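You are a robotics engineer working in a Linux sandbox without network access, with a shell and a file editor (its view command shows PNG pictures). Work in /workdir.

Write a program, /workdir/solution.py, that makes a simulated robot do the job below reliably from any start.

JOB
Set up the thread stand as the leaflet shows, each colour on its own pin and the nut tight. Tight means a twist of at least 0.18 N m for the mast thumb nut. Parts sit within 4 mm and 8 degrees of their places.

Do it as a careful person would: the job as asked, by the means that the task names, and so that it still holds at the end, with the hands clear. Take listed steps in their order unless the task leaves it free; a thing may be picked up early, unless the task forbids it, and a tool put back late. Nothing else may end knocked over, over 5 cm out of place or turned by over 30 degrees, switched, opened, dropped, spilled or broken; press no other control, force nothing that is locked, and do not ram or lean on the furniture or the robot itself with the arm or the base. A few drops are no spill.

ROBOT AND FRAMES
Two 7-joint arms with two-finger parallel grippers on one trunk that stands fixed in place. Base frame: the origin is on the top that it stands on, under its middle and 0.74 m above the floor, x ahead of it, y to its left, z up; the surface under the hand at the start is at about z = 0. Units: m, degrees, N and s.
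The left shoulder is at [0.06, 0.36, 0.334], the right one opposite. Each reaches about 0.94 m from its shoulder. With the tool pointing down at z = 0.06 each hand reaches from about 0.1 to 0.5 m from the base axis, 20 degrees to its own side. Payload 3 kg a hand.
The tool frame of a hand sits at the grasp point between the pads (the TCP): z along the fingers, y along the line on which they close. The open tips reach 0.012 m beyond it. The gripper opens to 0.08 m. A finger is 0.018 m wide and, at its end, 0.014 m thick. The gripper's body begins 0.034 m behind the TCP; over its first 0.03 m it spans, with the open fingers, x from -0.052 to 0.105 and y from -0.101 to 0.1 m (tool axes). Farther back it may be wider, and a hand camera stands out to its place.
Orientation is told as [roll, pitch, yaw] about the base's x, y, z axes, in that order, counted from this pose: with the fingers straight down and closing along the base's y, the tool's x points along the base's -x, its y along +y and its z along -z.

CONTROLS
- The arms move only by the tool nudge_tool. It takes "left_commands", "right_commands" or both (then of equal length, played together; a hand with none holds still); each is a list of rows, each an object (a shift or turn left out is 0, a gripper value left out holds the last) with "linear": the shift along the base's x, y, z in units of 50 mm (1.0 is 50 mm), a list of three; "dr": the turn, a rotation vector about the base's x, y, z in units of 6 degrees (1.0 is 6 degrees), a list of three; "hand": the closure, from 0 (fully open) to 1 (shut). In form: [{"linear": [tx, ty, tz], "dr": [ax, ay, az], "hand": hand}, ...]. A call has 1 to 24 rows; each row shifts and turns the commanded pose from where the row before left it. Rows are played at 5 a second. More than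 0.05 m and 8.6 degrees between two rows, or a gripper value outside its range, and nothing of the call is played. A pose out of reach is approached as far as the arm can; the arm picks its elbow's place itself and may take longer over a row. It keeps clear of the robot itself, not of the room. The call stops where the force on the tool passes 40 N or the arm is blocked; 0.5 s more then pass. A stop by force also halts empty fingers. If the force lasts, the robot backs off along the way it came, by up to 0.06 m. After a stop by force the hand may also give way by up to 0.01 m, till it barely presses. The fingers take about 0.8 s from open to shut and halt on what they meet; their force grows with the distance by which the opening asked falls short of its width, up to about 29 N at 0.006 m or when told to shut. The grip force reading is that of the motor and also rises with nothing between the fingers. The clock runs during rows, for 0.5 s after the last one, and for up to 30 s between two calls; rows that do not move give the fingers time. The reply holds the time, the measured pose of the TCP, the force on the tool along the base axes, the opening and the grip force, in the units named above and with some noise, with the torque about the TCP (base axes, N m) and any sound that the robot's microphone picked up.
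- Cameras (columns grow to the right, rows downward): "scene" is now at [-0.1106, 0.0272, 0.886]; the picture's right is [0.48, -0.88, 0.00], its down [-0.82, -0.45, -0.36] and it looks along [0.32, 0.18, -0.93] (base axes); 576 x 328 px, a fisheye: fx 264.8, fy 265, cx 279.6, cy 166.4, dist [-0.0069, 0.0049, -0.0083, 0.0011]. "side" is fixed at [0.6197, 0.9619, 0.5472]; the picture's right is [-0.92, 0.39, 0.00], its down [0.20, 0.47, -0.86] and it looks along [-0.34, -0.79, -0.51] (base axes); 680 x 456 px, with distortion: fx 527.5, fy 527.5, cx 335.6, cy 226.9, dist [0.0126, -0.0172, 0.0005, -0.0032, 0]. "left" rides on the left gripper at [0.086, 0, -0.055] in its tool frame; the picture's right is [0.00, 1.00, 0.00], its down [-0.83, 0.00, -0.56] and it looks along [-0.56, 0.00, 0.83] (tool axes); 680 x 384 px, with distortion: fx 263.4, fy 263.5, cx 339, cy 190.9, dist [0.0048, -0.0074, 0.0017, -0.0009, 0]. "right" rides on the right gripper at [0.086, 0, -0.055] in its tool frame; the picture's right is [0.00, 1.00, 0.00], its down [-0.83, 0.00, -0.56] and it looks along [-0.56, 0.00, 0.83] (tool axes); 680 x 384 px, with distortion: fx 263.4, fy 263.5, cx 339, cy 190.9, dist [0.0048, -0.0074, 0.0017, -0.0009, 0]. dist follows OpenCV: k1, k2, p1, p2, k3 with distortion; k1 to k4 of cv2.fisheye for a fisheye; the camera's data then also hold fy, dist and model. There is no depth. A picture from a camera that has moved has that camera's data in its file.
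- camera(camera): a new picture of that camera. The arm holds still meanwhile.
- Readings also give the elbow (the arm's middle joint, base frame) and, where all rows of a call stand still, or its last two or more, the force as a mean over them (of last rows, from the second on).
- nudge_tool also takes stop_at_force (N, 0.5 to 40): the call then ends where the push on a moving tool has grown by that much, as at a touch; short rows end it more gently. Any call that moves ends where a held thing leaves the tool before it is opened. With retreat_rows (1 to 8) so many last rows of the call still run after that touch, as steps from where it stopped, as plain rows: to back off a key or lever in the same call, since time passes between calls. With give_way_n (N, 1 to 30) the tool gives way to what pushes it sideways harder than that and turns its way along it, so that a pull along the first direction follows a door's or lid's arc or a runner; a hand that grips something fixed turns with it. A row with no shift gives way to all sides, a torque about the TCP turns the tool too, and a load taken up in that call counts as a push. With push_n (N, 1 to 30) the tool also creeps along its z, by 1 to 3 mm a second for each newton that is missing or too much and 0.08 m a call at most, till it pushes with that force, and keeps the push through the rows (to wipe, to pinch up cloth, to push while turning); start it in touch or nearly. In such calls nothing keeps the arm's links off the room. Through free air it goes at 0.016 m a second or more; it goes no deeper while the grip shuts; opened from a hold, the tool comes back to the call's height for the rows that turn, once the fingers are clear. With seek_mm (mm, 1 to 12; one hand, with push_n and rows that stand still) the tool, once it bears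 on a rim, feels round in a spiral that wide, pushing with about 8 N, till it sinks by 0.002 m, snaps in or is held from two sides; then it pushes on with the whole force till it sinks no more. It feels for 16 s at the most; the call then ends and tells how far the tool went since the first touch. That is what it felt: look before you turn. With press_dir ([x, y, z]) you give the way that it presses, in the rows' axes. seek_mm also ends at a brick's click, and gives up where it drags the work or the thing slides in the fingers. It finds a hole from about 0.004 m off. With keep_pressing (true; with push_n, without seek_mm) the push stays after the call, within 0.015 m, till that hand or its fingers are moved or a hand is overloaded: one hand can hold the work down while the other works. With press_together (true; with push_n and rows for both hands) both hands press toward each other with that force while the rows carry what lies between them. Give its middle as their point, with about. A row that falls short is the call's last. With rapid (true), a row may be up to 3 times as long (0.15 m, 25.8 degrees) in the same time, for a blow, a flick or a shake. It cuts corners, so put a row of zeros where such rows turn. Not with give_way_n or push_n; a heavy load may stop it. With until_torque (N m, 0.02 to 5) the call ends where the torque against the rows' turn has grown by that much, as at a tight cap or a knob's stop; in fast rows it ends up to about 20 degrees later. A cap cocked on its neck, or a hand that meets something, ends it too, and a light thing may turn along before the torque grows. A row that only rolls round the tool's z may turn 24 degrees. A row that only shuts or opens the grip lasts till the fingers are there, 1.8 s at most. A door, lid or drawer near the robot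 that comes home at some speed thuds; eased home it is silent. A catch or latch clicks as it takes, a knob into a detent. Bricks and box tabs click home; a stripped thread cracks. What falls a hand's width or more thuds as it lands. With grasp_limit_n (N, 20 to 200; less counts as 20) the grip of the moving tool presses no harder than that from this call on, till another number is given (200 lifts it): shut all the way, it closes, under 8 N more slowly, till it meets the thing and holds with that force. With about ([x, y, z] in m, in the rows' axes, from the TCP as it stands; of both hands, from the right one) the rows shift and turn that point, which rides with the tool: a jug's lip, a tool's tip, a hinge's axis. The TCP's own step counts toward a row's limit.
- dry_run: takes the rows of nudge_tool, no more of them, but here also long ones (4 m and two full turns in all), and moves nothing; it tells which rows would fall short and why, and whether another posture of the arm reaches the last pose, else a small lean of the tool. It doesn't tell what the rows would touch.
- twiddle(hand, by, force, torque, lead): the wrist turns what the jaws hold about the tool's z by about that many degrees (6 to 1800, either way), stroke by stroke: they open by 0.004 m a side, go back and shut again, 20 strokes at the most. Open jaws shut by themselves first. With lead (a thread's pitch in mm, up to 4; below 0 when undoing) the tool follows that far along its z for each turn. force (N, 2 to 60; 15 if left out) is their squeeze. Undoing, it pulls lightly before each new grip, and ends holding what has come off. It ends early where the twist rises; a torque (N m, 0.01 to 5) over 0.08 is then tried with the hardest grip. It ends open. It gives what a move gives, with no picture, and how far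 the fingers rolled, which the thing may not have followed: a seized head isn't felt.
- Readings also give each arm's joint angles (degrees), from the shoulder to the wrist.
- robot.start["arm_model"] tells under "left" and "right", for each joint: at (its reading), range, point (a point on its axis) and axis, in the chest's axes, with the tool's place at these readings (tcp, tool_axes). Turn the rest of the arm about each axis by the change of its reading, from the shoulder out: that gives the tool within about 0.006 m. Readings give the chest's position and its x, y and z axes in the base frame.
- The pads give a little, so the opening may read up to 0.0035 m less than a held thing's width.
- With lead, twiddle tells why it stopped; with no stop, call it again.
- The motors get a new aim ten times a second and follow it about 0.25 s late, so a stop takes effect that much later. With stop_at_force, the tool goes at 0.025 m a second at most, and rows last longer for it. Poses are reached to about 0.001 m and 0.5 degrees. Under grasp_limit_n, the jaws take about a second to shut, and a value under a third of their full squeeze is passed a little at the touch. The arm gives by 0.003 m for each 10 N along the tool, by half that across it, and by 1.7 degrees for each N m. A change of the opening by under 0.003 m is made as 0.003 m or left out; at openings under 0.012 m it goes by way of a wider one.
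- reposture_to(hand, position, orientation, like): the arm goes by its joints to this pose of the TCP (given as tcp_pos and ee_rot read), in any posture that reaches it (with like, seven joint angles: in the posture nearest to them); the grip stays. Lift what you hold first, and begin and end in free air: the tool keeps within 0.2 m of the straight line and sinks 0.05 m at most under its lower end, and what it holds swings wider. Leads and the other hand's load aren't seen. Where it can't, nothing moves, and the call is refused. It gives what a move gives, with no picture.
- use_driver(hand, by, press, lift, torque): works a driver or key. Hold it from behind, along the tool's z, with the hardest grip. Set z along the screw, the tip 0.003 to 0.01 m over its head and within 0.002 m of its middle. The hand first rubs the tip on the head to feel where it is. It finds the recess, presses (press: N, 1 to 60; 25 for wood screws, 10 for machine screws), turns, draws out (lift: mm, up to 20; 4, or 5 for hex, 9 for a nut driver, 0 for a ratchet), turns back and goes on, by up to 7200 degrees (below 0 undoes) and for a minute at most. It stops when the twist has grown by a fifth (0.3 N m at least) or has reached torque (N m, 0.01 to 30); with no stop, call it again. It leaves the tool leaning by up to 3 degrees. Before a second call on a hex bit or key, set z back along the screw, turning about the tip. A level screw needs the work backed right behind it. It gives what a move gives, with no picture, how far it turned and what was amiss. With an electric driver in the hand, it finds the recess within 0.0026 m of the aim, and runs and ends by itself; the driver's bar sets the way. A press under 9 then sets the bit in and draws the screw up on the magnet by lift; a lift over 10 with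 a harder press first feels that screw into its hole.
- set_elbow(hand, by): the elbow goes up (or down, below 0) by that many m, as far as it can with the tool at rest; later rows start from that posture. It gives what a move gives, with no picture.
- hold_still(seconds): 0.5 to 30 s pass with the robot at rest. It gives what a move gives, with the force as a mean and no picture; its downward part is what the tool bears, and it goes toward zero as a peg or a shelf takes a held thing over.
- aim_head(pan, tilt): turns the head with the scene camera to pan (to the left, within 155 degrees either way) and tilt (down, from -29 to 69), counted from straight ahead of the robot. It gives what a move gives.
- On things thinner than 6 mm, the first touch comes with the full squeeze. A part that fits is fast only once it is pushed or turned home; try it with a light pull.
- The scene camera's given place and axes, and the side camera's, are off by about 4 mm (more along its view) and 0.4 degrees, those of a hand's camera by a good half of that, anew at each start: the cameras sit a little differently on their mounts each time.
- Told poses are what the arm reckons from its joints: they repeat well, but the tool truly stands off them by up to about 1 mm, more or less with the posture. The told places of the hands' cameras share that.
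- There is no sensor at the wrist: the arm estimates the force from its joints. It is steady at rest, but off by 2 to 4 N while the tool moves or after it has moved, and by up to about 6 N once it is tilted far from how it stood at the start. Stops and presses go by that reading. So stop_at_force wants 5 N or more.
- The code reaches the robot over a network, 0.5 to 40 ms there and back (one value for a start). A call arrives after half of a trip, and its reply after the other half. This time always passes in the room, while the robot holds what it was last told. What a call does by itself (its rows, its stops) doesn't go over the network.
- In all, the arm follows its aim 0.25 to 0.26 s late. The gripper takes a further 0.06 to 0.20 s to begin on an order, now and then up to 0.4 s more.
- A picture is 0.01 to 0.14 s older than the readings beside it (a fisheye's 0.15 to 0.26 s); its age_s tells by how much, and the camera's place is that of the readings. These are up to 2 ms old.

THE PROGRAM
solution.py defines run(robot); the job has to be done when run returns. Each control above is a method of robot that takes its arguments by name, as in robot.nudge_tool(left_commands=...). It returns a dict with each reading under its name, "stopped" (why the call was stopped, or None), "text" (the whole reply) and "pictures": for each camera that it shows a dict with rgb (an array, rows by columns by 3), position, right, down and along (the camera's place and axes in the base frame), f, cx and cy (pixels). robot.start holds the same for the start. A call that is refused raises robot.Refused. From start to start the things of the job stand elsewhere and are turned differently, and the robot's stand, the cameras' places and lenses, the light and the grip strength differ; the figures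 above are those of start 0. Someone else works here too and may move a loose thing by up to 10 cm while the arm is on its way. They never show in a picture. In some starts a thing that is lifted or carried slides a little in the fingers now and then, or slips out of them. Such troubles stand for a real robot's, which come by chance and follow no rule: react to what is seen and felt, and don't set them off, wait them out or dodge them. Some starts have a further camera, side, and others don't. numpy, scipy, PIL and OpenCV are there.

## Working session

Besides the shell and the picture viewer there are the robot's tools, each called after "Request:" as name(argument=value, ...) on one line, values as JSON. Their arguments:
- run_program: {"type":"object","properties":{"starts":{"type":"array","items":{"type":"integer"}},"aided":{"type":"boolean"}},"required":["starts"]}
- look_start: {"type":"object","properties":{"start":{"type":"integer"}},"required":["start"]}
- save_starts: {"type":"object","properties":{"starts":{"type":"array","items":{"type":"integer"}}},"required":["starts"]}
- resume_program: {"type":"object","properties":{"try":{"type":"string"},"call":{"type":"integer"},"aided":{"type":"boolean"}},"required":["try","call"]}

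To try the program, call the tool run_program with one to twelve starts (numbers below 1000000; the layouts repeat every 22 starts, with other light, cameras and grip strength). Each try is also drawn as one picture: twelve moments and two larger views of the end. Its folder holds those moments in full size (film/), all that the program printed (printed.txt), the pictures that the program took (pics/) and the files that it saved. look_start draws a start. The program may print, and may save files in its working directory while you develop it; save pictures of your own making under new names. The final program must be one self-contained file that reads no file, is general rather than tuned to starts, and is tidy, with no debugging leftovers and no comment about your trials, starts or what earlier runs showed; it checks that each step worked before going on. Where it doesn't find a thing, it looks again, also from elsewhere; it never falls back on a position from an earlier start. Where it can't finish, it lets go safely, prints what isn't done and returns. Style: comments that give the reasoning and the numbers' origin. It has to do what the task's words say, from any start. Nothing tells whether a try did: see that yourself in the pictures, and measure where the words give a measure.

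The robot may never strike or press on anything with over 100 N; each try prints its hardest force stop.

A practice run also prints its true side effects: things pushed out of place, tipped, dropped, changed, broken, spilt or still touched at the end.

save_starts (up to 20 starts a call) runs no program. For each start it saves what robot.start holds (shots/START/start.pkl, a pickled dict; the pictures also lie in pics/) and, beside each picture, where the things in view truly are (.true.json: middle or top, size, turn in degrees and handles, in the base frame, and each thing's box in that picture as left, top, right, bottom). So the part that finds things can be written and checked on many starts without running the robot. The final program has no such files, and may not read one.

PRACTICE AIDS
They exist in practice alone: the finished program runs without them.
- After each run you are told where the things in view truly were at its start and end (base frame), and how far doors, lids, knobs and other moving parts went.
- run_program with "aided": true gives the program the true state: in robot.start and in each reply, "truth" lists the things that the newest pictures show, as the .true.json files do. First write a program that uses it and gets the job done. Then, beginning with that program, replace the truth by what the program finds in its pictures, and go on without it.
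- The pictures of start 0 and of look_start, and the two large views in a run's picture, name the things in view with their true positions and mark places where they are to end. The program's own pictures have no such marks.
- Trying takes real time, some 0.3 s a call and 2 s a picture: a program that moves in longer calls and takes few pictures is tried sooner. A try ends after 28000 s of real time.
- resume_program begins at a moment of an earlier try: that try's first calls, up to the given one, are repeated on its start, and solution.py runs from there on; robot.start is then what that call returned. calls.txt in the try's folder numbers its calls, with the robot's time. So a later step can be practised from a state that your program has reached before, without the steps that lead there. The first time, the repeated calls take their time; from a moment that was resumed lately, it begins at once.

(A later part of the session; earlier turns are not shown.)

```bash
cd /workdir && ls dev dev/src && wc -l dev/src/*.py && cat dev/src/1_geom.py dev/src/2_shapes.py
```

```text
dev:
base.py
blind1.py
build.py
kin.py
lib.py
mont.py
off0.pkl
par.pkl
par2.pkl
room.py
s1.py
s2.py
s3.py
s4.py
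shapefit.py
src
t1.py
t2.py
t3.py
t4.py
t5.py
t6.py
tools.py

dev/src:
1_geom.py
2_shapes.py
3_vision.py
4_search.py
5_arm.py
6_room.py
7_grips.py
  127 dev/src/1_geom.py
  170 dev/src/2_shapes.py
  240 dev/src/3_vision.py
   99 dev/src/4_search.py
  124 dev/src/5_arm.py
  216 dev/src/6_room.py
  115 dev/src/7_grips.py
 1091 total
"""Set up the thread stand as its leaflet shows.

The parts are known shapes. The hand cameras find them by matching those shapes
to the edges in the pictures; a model of the arms and of the workplace chooses
grips and paths that touch nothing else. Every part is looked at before it is
taken, in the hand before it is put on, and again after the hand has let go.

Lengths are in m and angles in rad, except in the drawings of the parts (mm)
and where a name or a comment says degrees. A pose is a 4 x 4 matrix.
"""
import cv2
import numpy as np
from scipy.spatial.transform import Rotation

MM = 1e-3
DEG = np.pi / 180
UP = np.array([0.0, 0.0, 1.0])
HANDS = ('left', 'right')
TOOL_DOWN = np.diag([-1.0, 1.0, -1.0])  # the tool's axes at roll = pitch = yaw = 0


# ------------------------------------------------------------------ geometry

def turn(vector):
    return Rotation.from_rotvec(vector).as_matrix()


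def turn_of(matrix):
    return Rotation.from_matrix(matrix).as_rotvec()


def about_y(angle):
    return turn([0, angle, 0])


def about_z(angle):
    return turn([0, 0, angle])


def pose(place=(0, 0, 0), axes=np.eye(3)):
    result = np.eye(4)
    result[:3, :3], result[:3, 3] = axes, place
    return result


def shifted(frame, shift):
    return pose(frame[:3, 3] + shift, frame[:3, :3])


def inverse(frame):
    return pose(-frame[:3, 3] @ frame[:3, :3], frame[:3, :3].T)


def carry(frame, points):
    """Points given in a frame (or in each of a stack of frames), seen from outside it."""
    return points @ np.swapaxes(frame[..., :3, :3], -1, -2) + frame[..., None, :3, 3]


def between(first, second, share):
    swing = turn_of(second[:3, :3] @ first[:3, :3].T)
    return pose(first[:3, 3] + share * (second[:3, 3] - first[:3, 3]),
                turn(share * swing) @ first[:3, :3])


def distance(first, second):
    return np.linalg.norm(first[:3, 3] - second[:3, 3])


def angle_between(first, second):
    return np.arccos(np.clip(first @ second, -1, 1))


def tilt(frame):
    return angle_between(frame[:3, 2], UP)


def heading(frame):
    return np.arctan2(frame[1, 0], frame[0, 0])


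def unit(vectors):
    return vectors / (np.linalg.norm(vectors, axis=-1, keepdims=True) + 1e-12)


def ramp(value, low, high):
    return np.clip((value - low) / (high - low), 0, 1)


# A solid is a convex body: rows (n, d) of planes, with n . x + d < 0 inside. All
# have as many planes, so that one product tests points against many of them.
SIDES = 16


def frustum(r0, z0, r1, z1, at=(0, 0)):
    angles = np.arange(SIDES) * 2 * np.pi / SIDES
    inset = np.cos(np.pi / SIDES)  # inscribed, so that it never hides its own outline
    slope = inset * (r1 - r0) / (z1 - z0)
    normals = np.c_[np.cos(angles), np.sin(angles), np.full(SIDES, -slope)]
    sides = np.c_[normals, slope * z0 - inset * r0 - normals[:, :2] @ at] / np.hypot(1, slope)
    return np.r_[sides, [[0, 0, 1, -z1], [0, 0, -1, z0]]]


def box(low, high):
    planes = np.r_[np.c_[np.eye(3), -np.array(high)], np.c_[-np.eye(3), low]]
    return np.resize(planes, (SIDES + 2, 4))


def placed(solids, frame):
    return np.asarray(solids) @ inverse(frame)


def plane_distances(points, solids):
    flat = solids.reshape(-1, 4)
    return (points @ flat[:, :3].T + flat[:, 3]).reshape(len(points), *solids.shape[:2])


def hidden(points, eye, solids):
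    """Which points have a solid between them and the eye."""
    near, far = plane_distances(points, solids), plane_distances(eye[None], solids)
    near = near + 0.3 * MM  # a point on a solid's surface is not inside it
    with np.errstate(divide='ignore', invalid='ignore'):
        crossing = near / (near - far)
    enters = np.where(far < near, crossing, 0).max(axis=2)
    leaves = np.where(far > near, crossing, 1).min(axis=2)
    return (enters < leaves).any(axis=1)


# -------------------------------------------------------------------- shapes

class Shape:
    """The drawing of a part, in mm, standing on z = 0 as it does on the stand.

    It gives the edges that a camera sees, solids that hide or block things,
    spots where the part shows its colour, and points that outline its bulk.
    """

    def __init__(self, name, colour):
        self.name, self.colour = name, colour
        self.points, self.tangents = np.zeros((0, 3)), np.zeros((0, 3))
        self.spots, self.bulk = np.zeros((0, 3)), np.zeros((0, 3))
        self.rounds, self.solids = [], []

    @property
    def height(self):
        return self.bulk[:, 2].max()

    @property
    def radius(self):
        return np.hypot(*self.bulk[:, :2].T).max()

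    @staticmethod
    def circle(radius, z, at=(0, 0), count=None):
        count = count or int(np.clip(radius * 1.6, 10, 36))
        angles = np.arange(count) * 2 * np.pi / count
        out = np.c_[np.cos(angles), np.sin(angles), np.zeros(count)]
        return (radius * out + [*at, z]) * MM, np.cross(UP, out)

    def add(self, points, tangents):
        self.points, self.tangents = np.r_[self.points, points], np.r_[self.tangents, tangents]
        return self

    def ring(self, radius, z, at=(0, 0)):
        return self.add(*self.circle(radius, z, at))

    def line(self, start, end):
        span = np.subtract(end, start)
        count = int(np.clip(np.linalg.norm(span) / 7, 3, 16))
        shares = (np.arange(count)[:, None] + 1) / (count + 1)  # corners are blurred: left out
        return self.add((start + shares * span) * MM, np.tile(unit(span), (count, 1)))

    @staticmethod
    def corners(half_x, half_y, z, at=(0, 0), degrees=0):
        flat = np.array([[1, 1, 0], [-1, 1, 0], [-1, -1, 0], [1, -1, 0]]) * [half_x, half_y, 0]
        return flat @ about_z(degrees * DEG).T + [*at, z]

    def oblong(self, *size, **where):
        corners = self.corners(*size, **where)
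        for start, end in zip(corners, np.roll(corners, 1, axis=0)):
            self.line(start, end)
        return self

    def round(self, r0, z0, r1, z1, at=(0, 0), rims=(0, 1)):
        self.rounds.append(np.array([r0, z0, r1, z1, *at]) * MM)
        self.solids.append(frustum(r0 * MM, z0 * MM, r1 * MM, z1 * MM, np.array(at) * MM))
        for share in np.linspace(0, 1, 2 + int((z1 - z0) / 12)):
            radius = r0 + share * (r1 - r0)
            self.bulk = np.r_[self.bulk, self.circle(radius, z0 + share * (z1 - z0), at, 12)[0]]
        for rim in rims:
            self.ring(*((r0, z0), (r1, z1))[rim], at)
        return self

    def block(self, half_x, half_y, z0, z1, degrees=0, rims=(0, 1)):
        solid = box(np.array([-half_x, -half_y, z0]) * MM, np.array([half_x, half_y, z1]) * MM)
        self.solids.append(placed(solid, pose(axes=about_z(degrees * DEG))))
        for z in np.linspace(z0, z1, 2 + int((z1 - z0) / 12)):
            for reach in np.linspace(half_x, 0, 1 + int(half_x / 12), endpoint=False):
                self.bulk = np.r_[self.bulk, self.corners(reach, half_y, z, degrees=degrees) * MM]
        if z1 - z0 > 10:
            for foot in self.corners(half_x, half_y, z0, degrees=degrees):
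                self.line(foot, foot + [0, 0, z1 - z0])
        for rim in rims:
            self.oblong(half_x, half_y, (z0, z1)[rim], degrees=degrees)
        return self

    def paint(self, *circles):
        self.spots = np.concatenate([self.spots] + [self.circle(*c, count=8)[0] for c in circles])
        return self

    def edges(self, eye):
        """Points and tangents of the creases, and of the round bodies' outlines from the eye."""
        points, tangents = [self.points], [self.tangents]
        for r0, z0, r1, z1, x, y in self.rounds:
            level = r0 + (r1 - r0) * (eye[2] - z0) / (z1 - z0)  # the radius at the eye's height
            away = np.hypot(eye[0] - x, eye[1] - y)
            if abs(level) >= away or z1 - z0 < 8 * MM:
                continue
            count = int(np.clip((z1 - z0) / (5 * MM), 2, 14))
            shares = (np.arange(count)[:, None] + 1) / (count + 1)
            for side in (-1, 1):
                angle = np.arctan2(eye[1] - y, eye[0] - x) + side * np.arccos(level / away)
                out = np.array([np.cos(angle), np.sin(angle), 0])
                span = (r1 - r0) * out + (z1 - z0) * UP
                points.append(r0 * out + [x, y, z0] + shares * span)
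                tangents.append(np.tile(unit(span), (count, 1)))
        return np.concatenate(points), np.concatenate(tangents)


# The sizes were measured on the parts, by fitting these drawings to close pictures.
PIN_PITCH, PIN_TOP, PLATE_TOP = 58, 90, 14
LABEL_X = -83  # the base's x runs from its FRONT label to its back


def draw_base():
    shape = Shape('base', 'red').oblong(13, 27, PLATE_TOP, at=(LABEL_X, 0))
    shape.spots = np.concatenate([Shape.corners(9.5, y, PLATE_TOP, at=(LABEL_X, 0)) for y in (8, 22)]) * MM
    shape.solids.append(box([-0.099, -0.099, 0], [0.099, 0.099, 12.5 * MM]))
    shape.block(13.3, 13.3, PLATE_TOP, 44, degrees=45, rims=(0,))  # the mast's socket
    shape.oblong(13.3, 13.3, 45.8, degrees=45).oblong(7.25, 7.25, 42.7, degrees=45)
    for quarter in range(4):
        axes = about_z(quarter * np.pi / 2)
        shape.line(axes @ [99.3, -69, 13], axes @ [99.3, 69, 13])
        points, tangents = Shape.circle(30.3, 13, (69, 69), 20)
        shape.add(points[1:5] @ axes.T, tangents[1:5] @ axes.T)
        shape.round(3, PLATE_TOP, 3, PIN_TOP - 2, (axes @ [PIN_PITCH, PIN_PITCH, 0])[:2], rims=())
    return shape


def draw_mast():
    shape = Shape('mast', None).block(6.8, 6.8, 0, 176.3).block(4.9, 4.9, 176.3, 203.3, rims=(1,))
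    return shape.round(2.9, 203.3, 2.9, 219, rims=()).ring(2, 220)


def draw_arm():
    shape = Shape('guide arm', 'dark').block(93.5, 9.9, 0, 6.2, rims=(1,)).oblong(5.3, 5.3, 6.2)
    for x in (-82, 82):  # the eyelets
        shape.ring(6.1, 6.5, (x, 0)).ring(2.7, 6.5, (x, 0))
    return shape.paint((5, 6.2, (-60, 0)), (5, 6.2, (60, 0)))


BASE, MAST, ARM = draw_base(), draw_mast(), draw_arm()
PAD = Shape('pad', 'dark').round(29, 0, 29, 10).ring(3.8, 10).ring(3.8, 0).paint((20, 10), (20, 0))
HOLDER = (Shape('holder', 'blue').round(20.9, 0, 15, 50).ring(3.1, 50).ring(3.1, 0)
          .paint((9, 50), (18, 25), (12, 0)))
CONE = (Shape('cone', 'pale').round(27.8, 0, 26.4, 11, rims=(0,)).round(30.8, 11, 22.5, 99)
        .round(22.5, 99, 14.5, 104, rims=(1,)).round(14.5, 104, 13, 118, rims=(1,))
        .ring(10, 118).paint((11.5, 118), (13.8, 111)))
SPACER = (Shape('spacer', 'pale').round(12, 0, 12, 18).ring(7.4, 18).ring(7.4, 0)
          .paint((9.7, 18), (12, 9), (9.7, 0)))
NUT = (Shape('nut', 'red').round(7.8, 0, 7.8, 5.7, rims=(0,)).round(12.7, 5.7, 12.7, 15.8)
       .ring(2.9, 15.8).ring(2.9, 0).paint((8, 15.8), (12.7, 11), (10, 5.7)))
# The wooden socket in which the mast is kept; it is fixed to the workplace.
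RACK = Shape("mast's rest", None).block(13.5, 13.5, 0, 30)


class Part:
    def __init__(self, shape, frame):
        self.shape, self.pose = shape, frame

    @property
    def middle(self):
        return self.pose[:3, 3] + self.pose[:3, 2] * self.shape.height / 2

    def solids(self):
        return placed(self.shape.solids, self.pose)


def solids_of(parts):
    return np.concatenate([np.zeros((0, SIDES + 2, 4))] + [part.solids() for part in parts])


def finger_solids(gap):
    """In the tool's frame: 14 mm thick at the tips, 26 mm at the palm; 1 mm is added round them."""
    finger = box([-0.011, gap / 2 - MM, -0.06], [0.011, 0.1, 0.013])
    finger[6] = np.array([0, 1, 0.26, -gap / 2 - 0.0185]) / np.hypot(1, 0.26)
    return np.array([finger, finger * [1, -1, 1, 1]])
```

```bash
cd /workdir && cat dev/src/3_vision.py dev/src/4_search.py
```

```text
# -------------------------------------------------------------------- vision

BINS = 8  # directions of an edge that the search tells apart


class Camera:
    """A hand camera. It sits a few mm off its told place; that offset is fitted on the base."""

    def __init__(self):
        self.offset = np.zeros(6)
        self.maps = None


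class View:
    """A picture from a hand camera, freed of its distortion."""

    def __init__(self, picture, camera, tool, gap):
        self.camera, self.tool = camera, tool
        self.focal = np.array([picture['f'], picture.get('fy', picture['f'])])
        self.centre = np.array([picture['cx'], picture['cy']])
        self.size = np.array(picture['rgb'].shape[1::-1])
        if camera.maps is None:
            lens = np.array([[self.focal[0], 0, self.centre[0]], [0, self.focal[1], self.centre[1]], [0, 0, 1]])
            model = cv2.fisheye if 'fisheye' in picture.get('model', '') else cv2
            camera.maps = model.initUndistortRectifyMap(
                lens, np.array(picture.get('dist', [0.0] * 5)), np.eye(3), lens,
                tuple(map(int, self.size)), cv2.CV_32FC1)
        flat = cv2.remap(picture['rgb'].astype(np.float32), *camera.maps, cv2.INTER_CUBIC,
                         borderMode=cv2.BORDER_REPLICATE)
        self.image = np.maximum(cv2.GaussianBlur(flat, (0, 0), 0.6), 0)
        self.grain = np.median(np.linalg.norm(self.image[::3, 1:] - self.image[::3, :-1], axis=2))
        self.light = np.percentile(self.image[::4, ::4].mean(axis=2), 80)  # about the table's level
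        axes = turn(turn_of(np.c_[picture['right'], picture['down'], picture['along']]))
        self.told = pose(picture['position'], axes)
        self.fingers = placed(finger_solids(gap), tool)
        self.layers = None

    @property
    def pose(self):
        return self.told @ pose(self.camera.offset[:3], turn(self.camera.offset[3:]))

    def clear_step(self, colours):
        """The change of colour over one pixel that is surely an edge, not grain or shading."""
        return 1 + 1.5 * self.grain + 0.025 * np.linalg.norm(colours, axis=-1)

    def pixels(self, local):
        return local[..., :2] / np.maximum(local[..., 2:], 1e-3) * self.focal + self.centre

    def inside(self, pixels):
        return ((pixels > 6) & (pixels < self.size - 7)).all(axis=-1)

    def sees(self, points, solids):
        frame = self.pose
        seen = self.inside(self.pixels(carry(inverse(frame), points)))
        if seen.any():
            seen[seen] = ~hidden(points[seen], frame[:3, 3], np.r_[solids, self.fingers])
        return seen

    def colours(self, points):
        pixels = np.round(self.pixels(carry(inverse(self.pose), points))).astype(int)
        return self.image[pixels[:, 1], pixels[:, 0]]

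    def outline(self, part):
        """The part's edges that it does not hide itself: their points, and normals in the picture."""
        frame = self.pose
        eye = carry(inverse(part.pose), frame[None, :3, 3])[0]
        points, tangents = part.shape.edges(eye)
        shown = ~hidden(points, eye, np.array(part.shape.solids))
        to_camera = inverse(frame) @ part.pose
        local, ahead = carry(to_camera, points[shown]), tangents[shown] @ to_camera[:3, :3].T
        along = unit(ahead[:, :2] * local[:, 2:] - local[:, :2] * ahead[:, 2:])
        return carry(frame, local), np.c_[along[:, 1], -along[:, 0]]

    def find_edges(self, pixels, normals, reach):
        """For each point, the offset along its normal of the likeliest edge, and how clear that is."""
        steps = np.arange(-reach - 1, reach + 1.01, 0.5)
        tangents = normals[:, ::-1] * [-1, 1]
        lines = pixels[:, None] + steps[:, None] * normals[:, None]
        rows = [cv2.remap(self.image, (lines + side * tangents[:, None]).astype(np.float32), None,
                          cv2.INTER_LINEAR, borderMode=cv2.BORDER_REPLICATE) for side in (-1, 0, 1)]
        profile = sum(rows) / 3
        slope = np.linalg.norm(profile[:, 2:] - profile[:, :-2], axis=2)
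        askew = np.linalg.norm(rows[2] - rows[0], axis=2)[:, 2:-2] / 2  # an edge that crosses ours
        before, here, after = slope[:, :-2], slope[:, 1:-1], slope[:, 2:]
        clear = (here - askew) / self.clear_step(profile[:, 2:-2])
        clear = np.maximum(clear, 0) * ((here >= after) & (here > before))
        steps = steps[2:-2]
        best = (np.sqrt(clear) * np.exp(-(steps / reach) ** 2)).argmax(axis=1)
        pick = np.arange(len(best)), best
        bend = np.minimum((before - 2 * here + after)[pick], -1e-6)
        offsets = steps[best] + np.clip(0.25 * (before - after)[pick] / bend, -0.5, 0.5)
        return offsets, ramp(clear[pick], 0.25, 1)

    def search_layers(self):
        """Maps of the edges in each direction, followed by maps of the parts' colours."""
        if self.layers is None:
            image = cv2.GaussianBlur(self.image, (0, 0), 0.6)
            dy, dx = np.gradient(image, axis=(0, 1))
            bright = self.clear_step(image)
            xx, xy, yy = (dx * dx).sum(2), (dx * dy).sum(2), (dy * dy).sum(2)
            slopes = [np.sqrt(np.maximum(c * c * xx + 2 * c * s * xy + s * s * yy, 0)) / bright
                      for c, s in zip(np.cos(np.arange(BINS) * np.pi / BINS), np.sin(np.arange(BINS) * np.pi / BINS))]
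            layers = []
            for index, slope in enumerate(slopes):
                edge = ramp(slope - 1.2 * slopes[index - BINS // 2], 0.2, 1).astype(np.float32)
                edge = cv2.GaussianBlur(edge, (0, 0), 0.7)
                layers.append(edge - 0.5 * cv2.blur(edge, (15, 15)))  # clutter matches anything
            layers += [likeness(image, colour, self.light) for colour in COLOURS]
            self.layers = np.array(layers, np.float16)
        return self.layers


COLOURS = ('red', 'blue', 'dark', 'pale')


def likeness(rgb, colour, light):
    """0 to 1. Ratios are used, with room for casts of 15 %; light is the bright table's level."""
    red, green, blue = np.moveaxis(rgb, -1, 0)
    if colour == 'red':  # wood has red - green = green - blue
        return ramp((red - 2 * green + blue) / (red + green + 20), 0.06, 0.16) * ramp(red / (green + 5), 1.1, 1.3)
    if colour == 'blue':
        return ramp((blue - (red + green) / 2) / (blue + 20), 0.12, 0.25)
    grey = ramp((rgb.max(axis=-1) - rgb.min(axis=-1)) / (rgb.max(axis=-1) + 30), 0.42, 0.28)
    level = rgb.mean(axis=-1) / light
    return grey * (ramp(level, 0.95, 0.7) if colour == 'dark' else ramp(level, 0.25, 0.45))


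def slide(view, part, reach, step):
    """Scores of the part's match at level shifts of up to reach from its place."""
    layers, to_camera = view.search_layers(), inverse(view.pose)
    line = np.arange(-reach, reach + step / 2, step)
    shifts = np.stack(np.meshgrid(line, line, [0]), axis=-1).reshape(-1, 3)
    moves = (shifts @ to_camera[:3, :3].T).astype(np.float32)

    def read(points, layer):
        local = carry(to_camera, points).astype(np.float32)[:, None] + moves
        depth = np.maximum(local[..., 2], 1e-3)
        u, v = (local[..., k] / depth * np.float32(view.focal[k]) + np.float32(view.centre[k] + 0.5) for k in (0, 1))
        inside = (u > 3) & (v > 3) & (u < view.size[0] - 3) & (v < view.size[1] - 3)
        index = (layer * view.size[1] + v.astype(int)) * view.size[0] + u.astype(int)
        values = layers.ravel()[index * inside] * inside
        return values.sum(axis=0, dtype=float) / np.maximum(inside.sum(axis=0), 0.7 * len(points))

    scores = np.ones(len(shifts))
    if part.shape.colour:
        spots = carry(part.pose, part.shape.spots)
        spots = spots[~hidden(spots, view.pose[:3, 3], part.solids())]
        if len(spots):
            scores = ramp(read(spots, BINS + COLOURS.index(part.shape.colour)), 0.2, 0.7)
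    if scores.max() > 0.5:
        points, normals = view.outline(part)
        bins = np.round(np.arctan2(normals[:, 1], normals[:, 0]) / np.pi * BINS).astype(int) % BINS
        every = 1 + len(points) // 90
        return shifts, scores * read(points[::every], bins[::every, None])
    return shifts, 0 * scores


def matches(part, view, reach, solids):
    """Seen edge points of the part, their normals, offsets to the picture's edges, and clearness."""
    points, normals = view.outline(part)
    seen = view.sees(points, solids)
    points, normals = points[seen], normals[seen]
    if len(points) == 0:
        return points, normals, np.zeros(0), np.zeros(0), 0.0
    pixels = view.pixels(carry(inverse(view.pose), points))
    return (points, normals, *view.find_edges(pixels, normals, reach), seen.mean())


def in_the_way(part, view, others):
    """The solids of those other parts that may hide some of this one."""
    eye = view.pose[:3, 3]

    def cone_of(thing):
        line = thing.middle - eye
        size = np.hypot(thing.shape.radius, thing.shape.height / 2) * 1.2
        return unit(line), np.arcsin(min(1, size / np.linalg.norm(line)))

    line, width = cone_of(part)
    cones = [(other, *cone_of(other)) for other in others if other is not part]
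    return solids_of([other for other, to, wide in cones if angle_between(line, to) < width + wide])


def fit(part, views, others, spread, reaches=(4, 3, 2, 2), prior=None, camera=None):
    """Move the part (and a camera's offset, if one is given) till its edges lie on the pictures'.

    spread holds how far the part may stray from the prior pose: three shifts
    and three turns, in the base's axes or, after a matrix, in that one's.
    """
    prior = part.pose.copy() if prior is None else prior
    axes = np.kron(np.eye(2), spread[0] if len(spread) == 2 else np.eye(3))
    stiff = np.zeros((12, 12))
    stiff[:6, :6] = axes / np.array(spread[1] if len(spread) == 2 else spread) ** 2 @ axes.T
    stiff[6:, 6:] = np.diag(1 / np.repeat([3 * MM, 0.3 * DEG], 3) ** 2)  # the told error of a mount
    screens = [in_the_way(part, view, others) for view in views]
    for reach in reaches:
        rows, errors, weights = [np.zeros((0, 12))], [np.zeros(0)], [np.zeros(0)]
        for view, solids in zip(views, screens):
            points, normals, offsets, clear, _ = matches(part, view, reach, solids)
            frame = view.pose
            local = carry(inverse(frame), points)
            pull = normals * view.focal / local[:, 2:]
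            pull = np.c_[pull, -(pull * local[:, :2]).sum(axis=1) / local[:, 2]]  # pixels for each m
            outer = pull @ frame[:3, :3].T
            mount = -np.c_[pull, np.cross(local, pull)] * (view.camera is camera)
            rows.append(np.c_[outer, np.cross(points - part.pose[:3, 3], outer), mount])
            errors.append(offsets)
            # Errors of about 0.3 px are shared along an edge: a view counts as 25 points at most.
            weights.append(clear / 0.3 ** 2 / max(1, clear.sum() / 25))
        rows, errors, weights = map(np.concatenate, (rows, errors, weights))
        strayed = np.r_[part.pose[:3, 3] - prior[:3, 3], turn_of(part.pose[:3, :3] @ prior[:3, :3].T),
                        camera.offset if camera else np.zeros(6)]
        step = np.zeros(12)
        for scale in reach * np.array([0.6, 0.35, 0.25, 0.2, 0.2]):
            robust = rows.T * (weights / (1 + ((errors - rows @ step) / scale) ** 2))
            step = np.linalg.solve(robust @ rows + stiff, robust @ errors - stiff @ strayed)
        part.pose = pose(part.pose[:3, 3] + step[:3], turn(step[3:6]) @ part.pose[:3, :3])
        if camera:
            camera.offset = camera.offset + step[6:]


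def support(part, views, others, slack=0.8):
    """The share of the part's visible edges that the pictures confirm within slack pixels,
    lowered where its colour is wrong; and how much of it they show, in whole views."""
    scores, shares, tints = [], [], []
    for view in views:
        solids = in_the_way(part, view, others)
        _, _, offsets, clear, share = matches(part, view, 2, solids)
        if share < 0.15:
            continue
        scores.append(np.mean(clear * ramp(abs(offsets), 1.5 * slack, 0.5 * slack)))
        shares.append(share)
        if part.shape.colour:
            spots = carry(part.pose, part.shape.spots)
            spots = spots[view.sees(spots, np.r_[solids, part.solids()])]
            tints.extend(likeness(view.colours(spots), part.shape.colour, view.light))
    if not scores:
        return 0.0, 0.0
    return np.average(scores, weights=shares) * (ramp(np.mean(tints), 0.1, 0.6) if tints else 1), sum(shares)


# -------------------------------------------------------------------- search

TILE = 0.09  # the table is searched in squares; a part looks much the same within one
TABLE = (0.02, 0.62, -0.72, 0.78)  # x and y ranges in which the arms can get at a part
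RESTING = [0.02, 0.02, 0.005, 8 * DEG, 8 * DEG, 10 * DEG]  # on the table, a board or a board's edge
LEVEL = [0.02, 0.02, MM, 0.3 * DEG, 0.3 * DEG, 10 * DEG]
FOUND = 0.42  # true parts score 0.5 to 0.9, and clutter up to about 0.3


def resting_poses(shape, fallen):
    """The ways in which a part stands (or has fallen), with its colour over the origin."""
    def turned(degrees, step, axes=np.eye(3)):
        return [about_z(angle * DEG) @ axes for angle in np.arange(0, degrees, step)]

    if not fallen:
        ways = {BASE: turned(360, 4), ARM: turned(180, 3), MAST: turned(90, 30)}.get(shape, [np.eye(3)])
    elif shape in (BASE, ARM, PAD):
        ways = []
    elif shape is MAST:
        ways = turned(360, 3, about_y(np.pi / 2))
    else:  # on its side, tipped by its taper, or upside down
        taper = {HOLDER: 6.7, CONE: 5.4}.get(shape, 0)
        ways = turned(360, 10, about_y((90 + taper) * DEG)) + [about_y(np.pi)]
    level = {BASE: 0, ARM: 12 * MM}.get(shape, 5 * MM)  # the boards are 8 mm thick
    middle = shape.spots.mean(axis=0) if shape is BASE else UP * shape.height / 2
    return [pose([*-(axes @ middle)[:2], level - (shape.bulk @ axes[2]).min()], axes) for axes in ways]


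def candidates(shape, ways, view, area):
    """The best places of each tile by the coarse search in one view, as (score, pose)."""
    found, eye = [], view.pose[:3, 3]
    layers = view.search_layers()
    for x in np.arange(area[0] + TILE / 2, area[1] + TILE / 2, TILE):
        for y in np.arange(area[2] + TILE / 2, area[3] + TILE / 2, TILE):
            corners = np.r_[Shape.corners(TILE / 2, TILE / 2, 0, (x, y)), [[x, y, 0.01]]]
            pixels = view.pixels(carry(inverse(view.pose), corners))
            if not view.inside(pixels).any() or np.hypot(x - eye[0], y - eye[1]) > 1.4 * eye[2]:
                continue
            if shape.colour in ('red', 'blue'):  # rare colours: most tiles can be passed over
                low, high = np.clip([pixels.min(axis=0) - 30, pixels.max(axis=0) + 30], 0, 9999).astype(int)
                if layers[BINS + COLOURS.index(shape.colour), low[1]:high[1], low[0]:high[0]].max(initial=0) < 0.5:
                    continue
            best = []
            for way in ways:
                part = Part(shape, shifted(way, [x, y, 0]))
                shifts, scores = slide(view, part, TILE / 2, 3 * MM)
                for _ in range(2):
                    peak = scores.argmax()
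                    best.append((scores[peak], shifted(part.pose, shifts[peak])))
                    scores[np.linalg.norm(shifts - shifts[peak], axis=1) < 0.025] = 0
            found += sorted(best, key=lambda entry: -entry[0])[:4]
    return sorted(found, key=lambda entry: -entry[0])


def overlap(part, others):
    """Whether a good share of the part would lie inside other things."""
    core = 0.7 * part.shape.bulk + 0.3 * UP * part.shape.height / 2
    solids = solids_of([other for other in others if other is not part])
    if part.shape is BASE or len(solids) == 0:
        return False
    return np.mean(plane_distances(carry(part.pose, core), solids).max(axis=2).min(axis=1) < 0) > 0.15


def lowest(part):
    return carry(part.pose, part.shape.bulk)[:, 2].min()


def search(shape, count, views, others, area=TABLE, fallen=False):
    """Up to count parts of a shape that are not among the others, best first."""
    ways, found, tried = resting_poses(shape, fallen), [], []
    for view in views if ways else []:
        fresh = [Part(shape, frame) for score, frame in candidates(shape, ways, view, area) if score > 0.08]
        budget = 2 * count + 4
        own = [other for other in views if other.camera is view.camera]  # the arms differ by 2 mm
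        for part in fresh:
            if budget == 0 or overlap(part, others + [known for score, known in found if score > 0.6]):
                continue
            if any(distance(part.pose, old) < 5 * MM and abs(part.pose - old).max() < 0.05 for old in tried):
                continue
            budget -= 1
            tried.append(part.pose)
            start, spread = part.pose, LEVEL if shape is BASE else RESTING
            fit(part, [view], others, LEVEL, reaches=(6, 4, 3) if shape is BASE else (3,))
            fit(part, own, others, spread, reaches=(6, 4, 3, 2), prior=start)
            score, shown = support(part, own, others, slack=1.5 if shape is BASE else 1)
            if score > FOUND and shown > 1.15 and -6 * MM < lowest(part) < 0.03 and not overlap(part, others):
                found.append((score, part))
        ranked, found = sorted(found, key=lambda entry: -entry[0]), []
        for score, part in ranked:
            if not any(np.linalg.norm(part.middle - known.middle) < 0.018 or overlap(part, [known])
                       for _, known in found):
                found.append((score, part))
        if sum(score > 0.62 for score, _ in found) >= count:
            break
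    for score, part in found:
        part.score = score
    return [part for _, part in found[:count + 2]]
```

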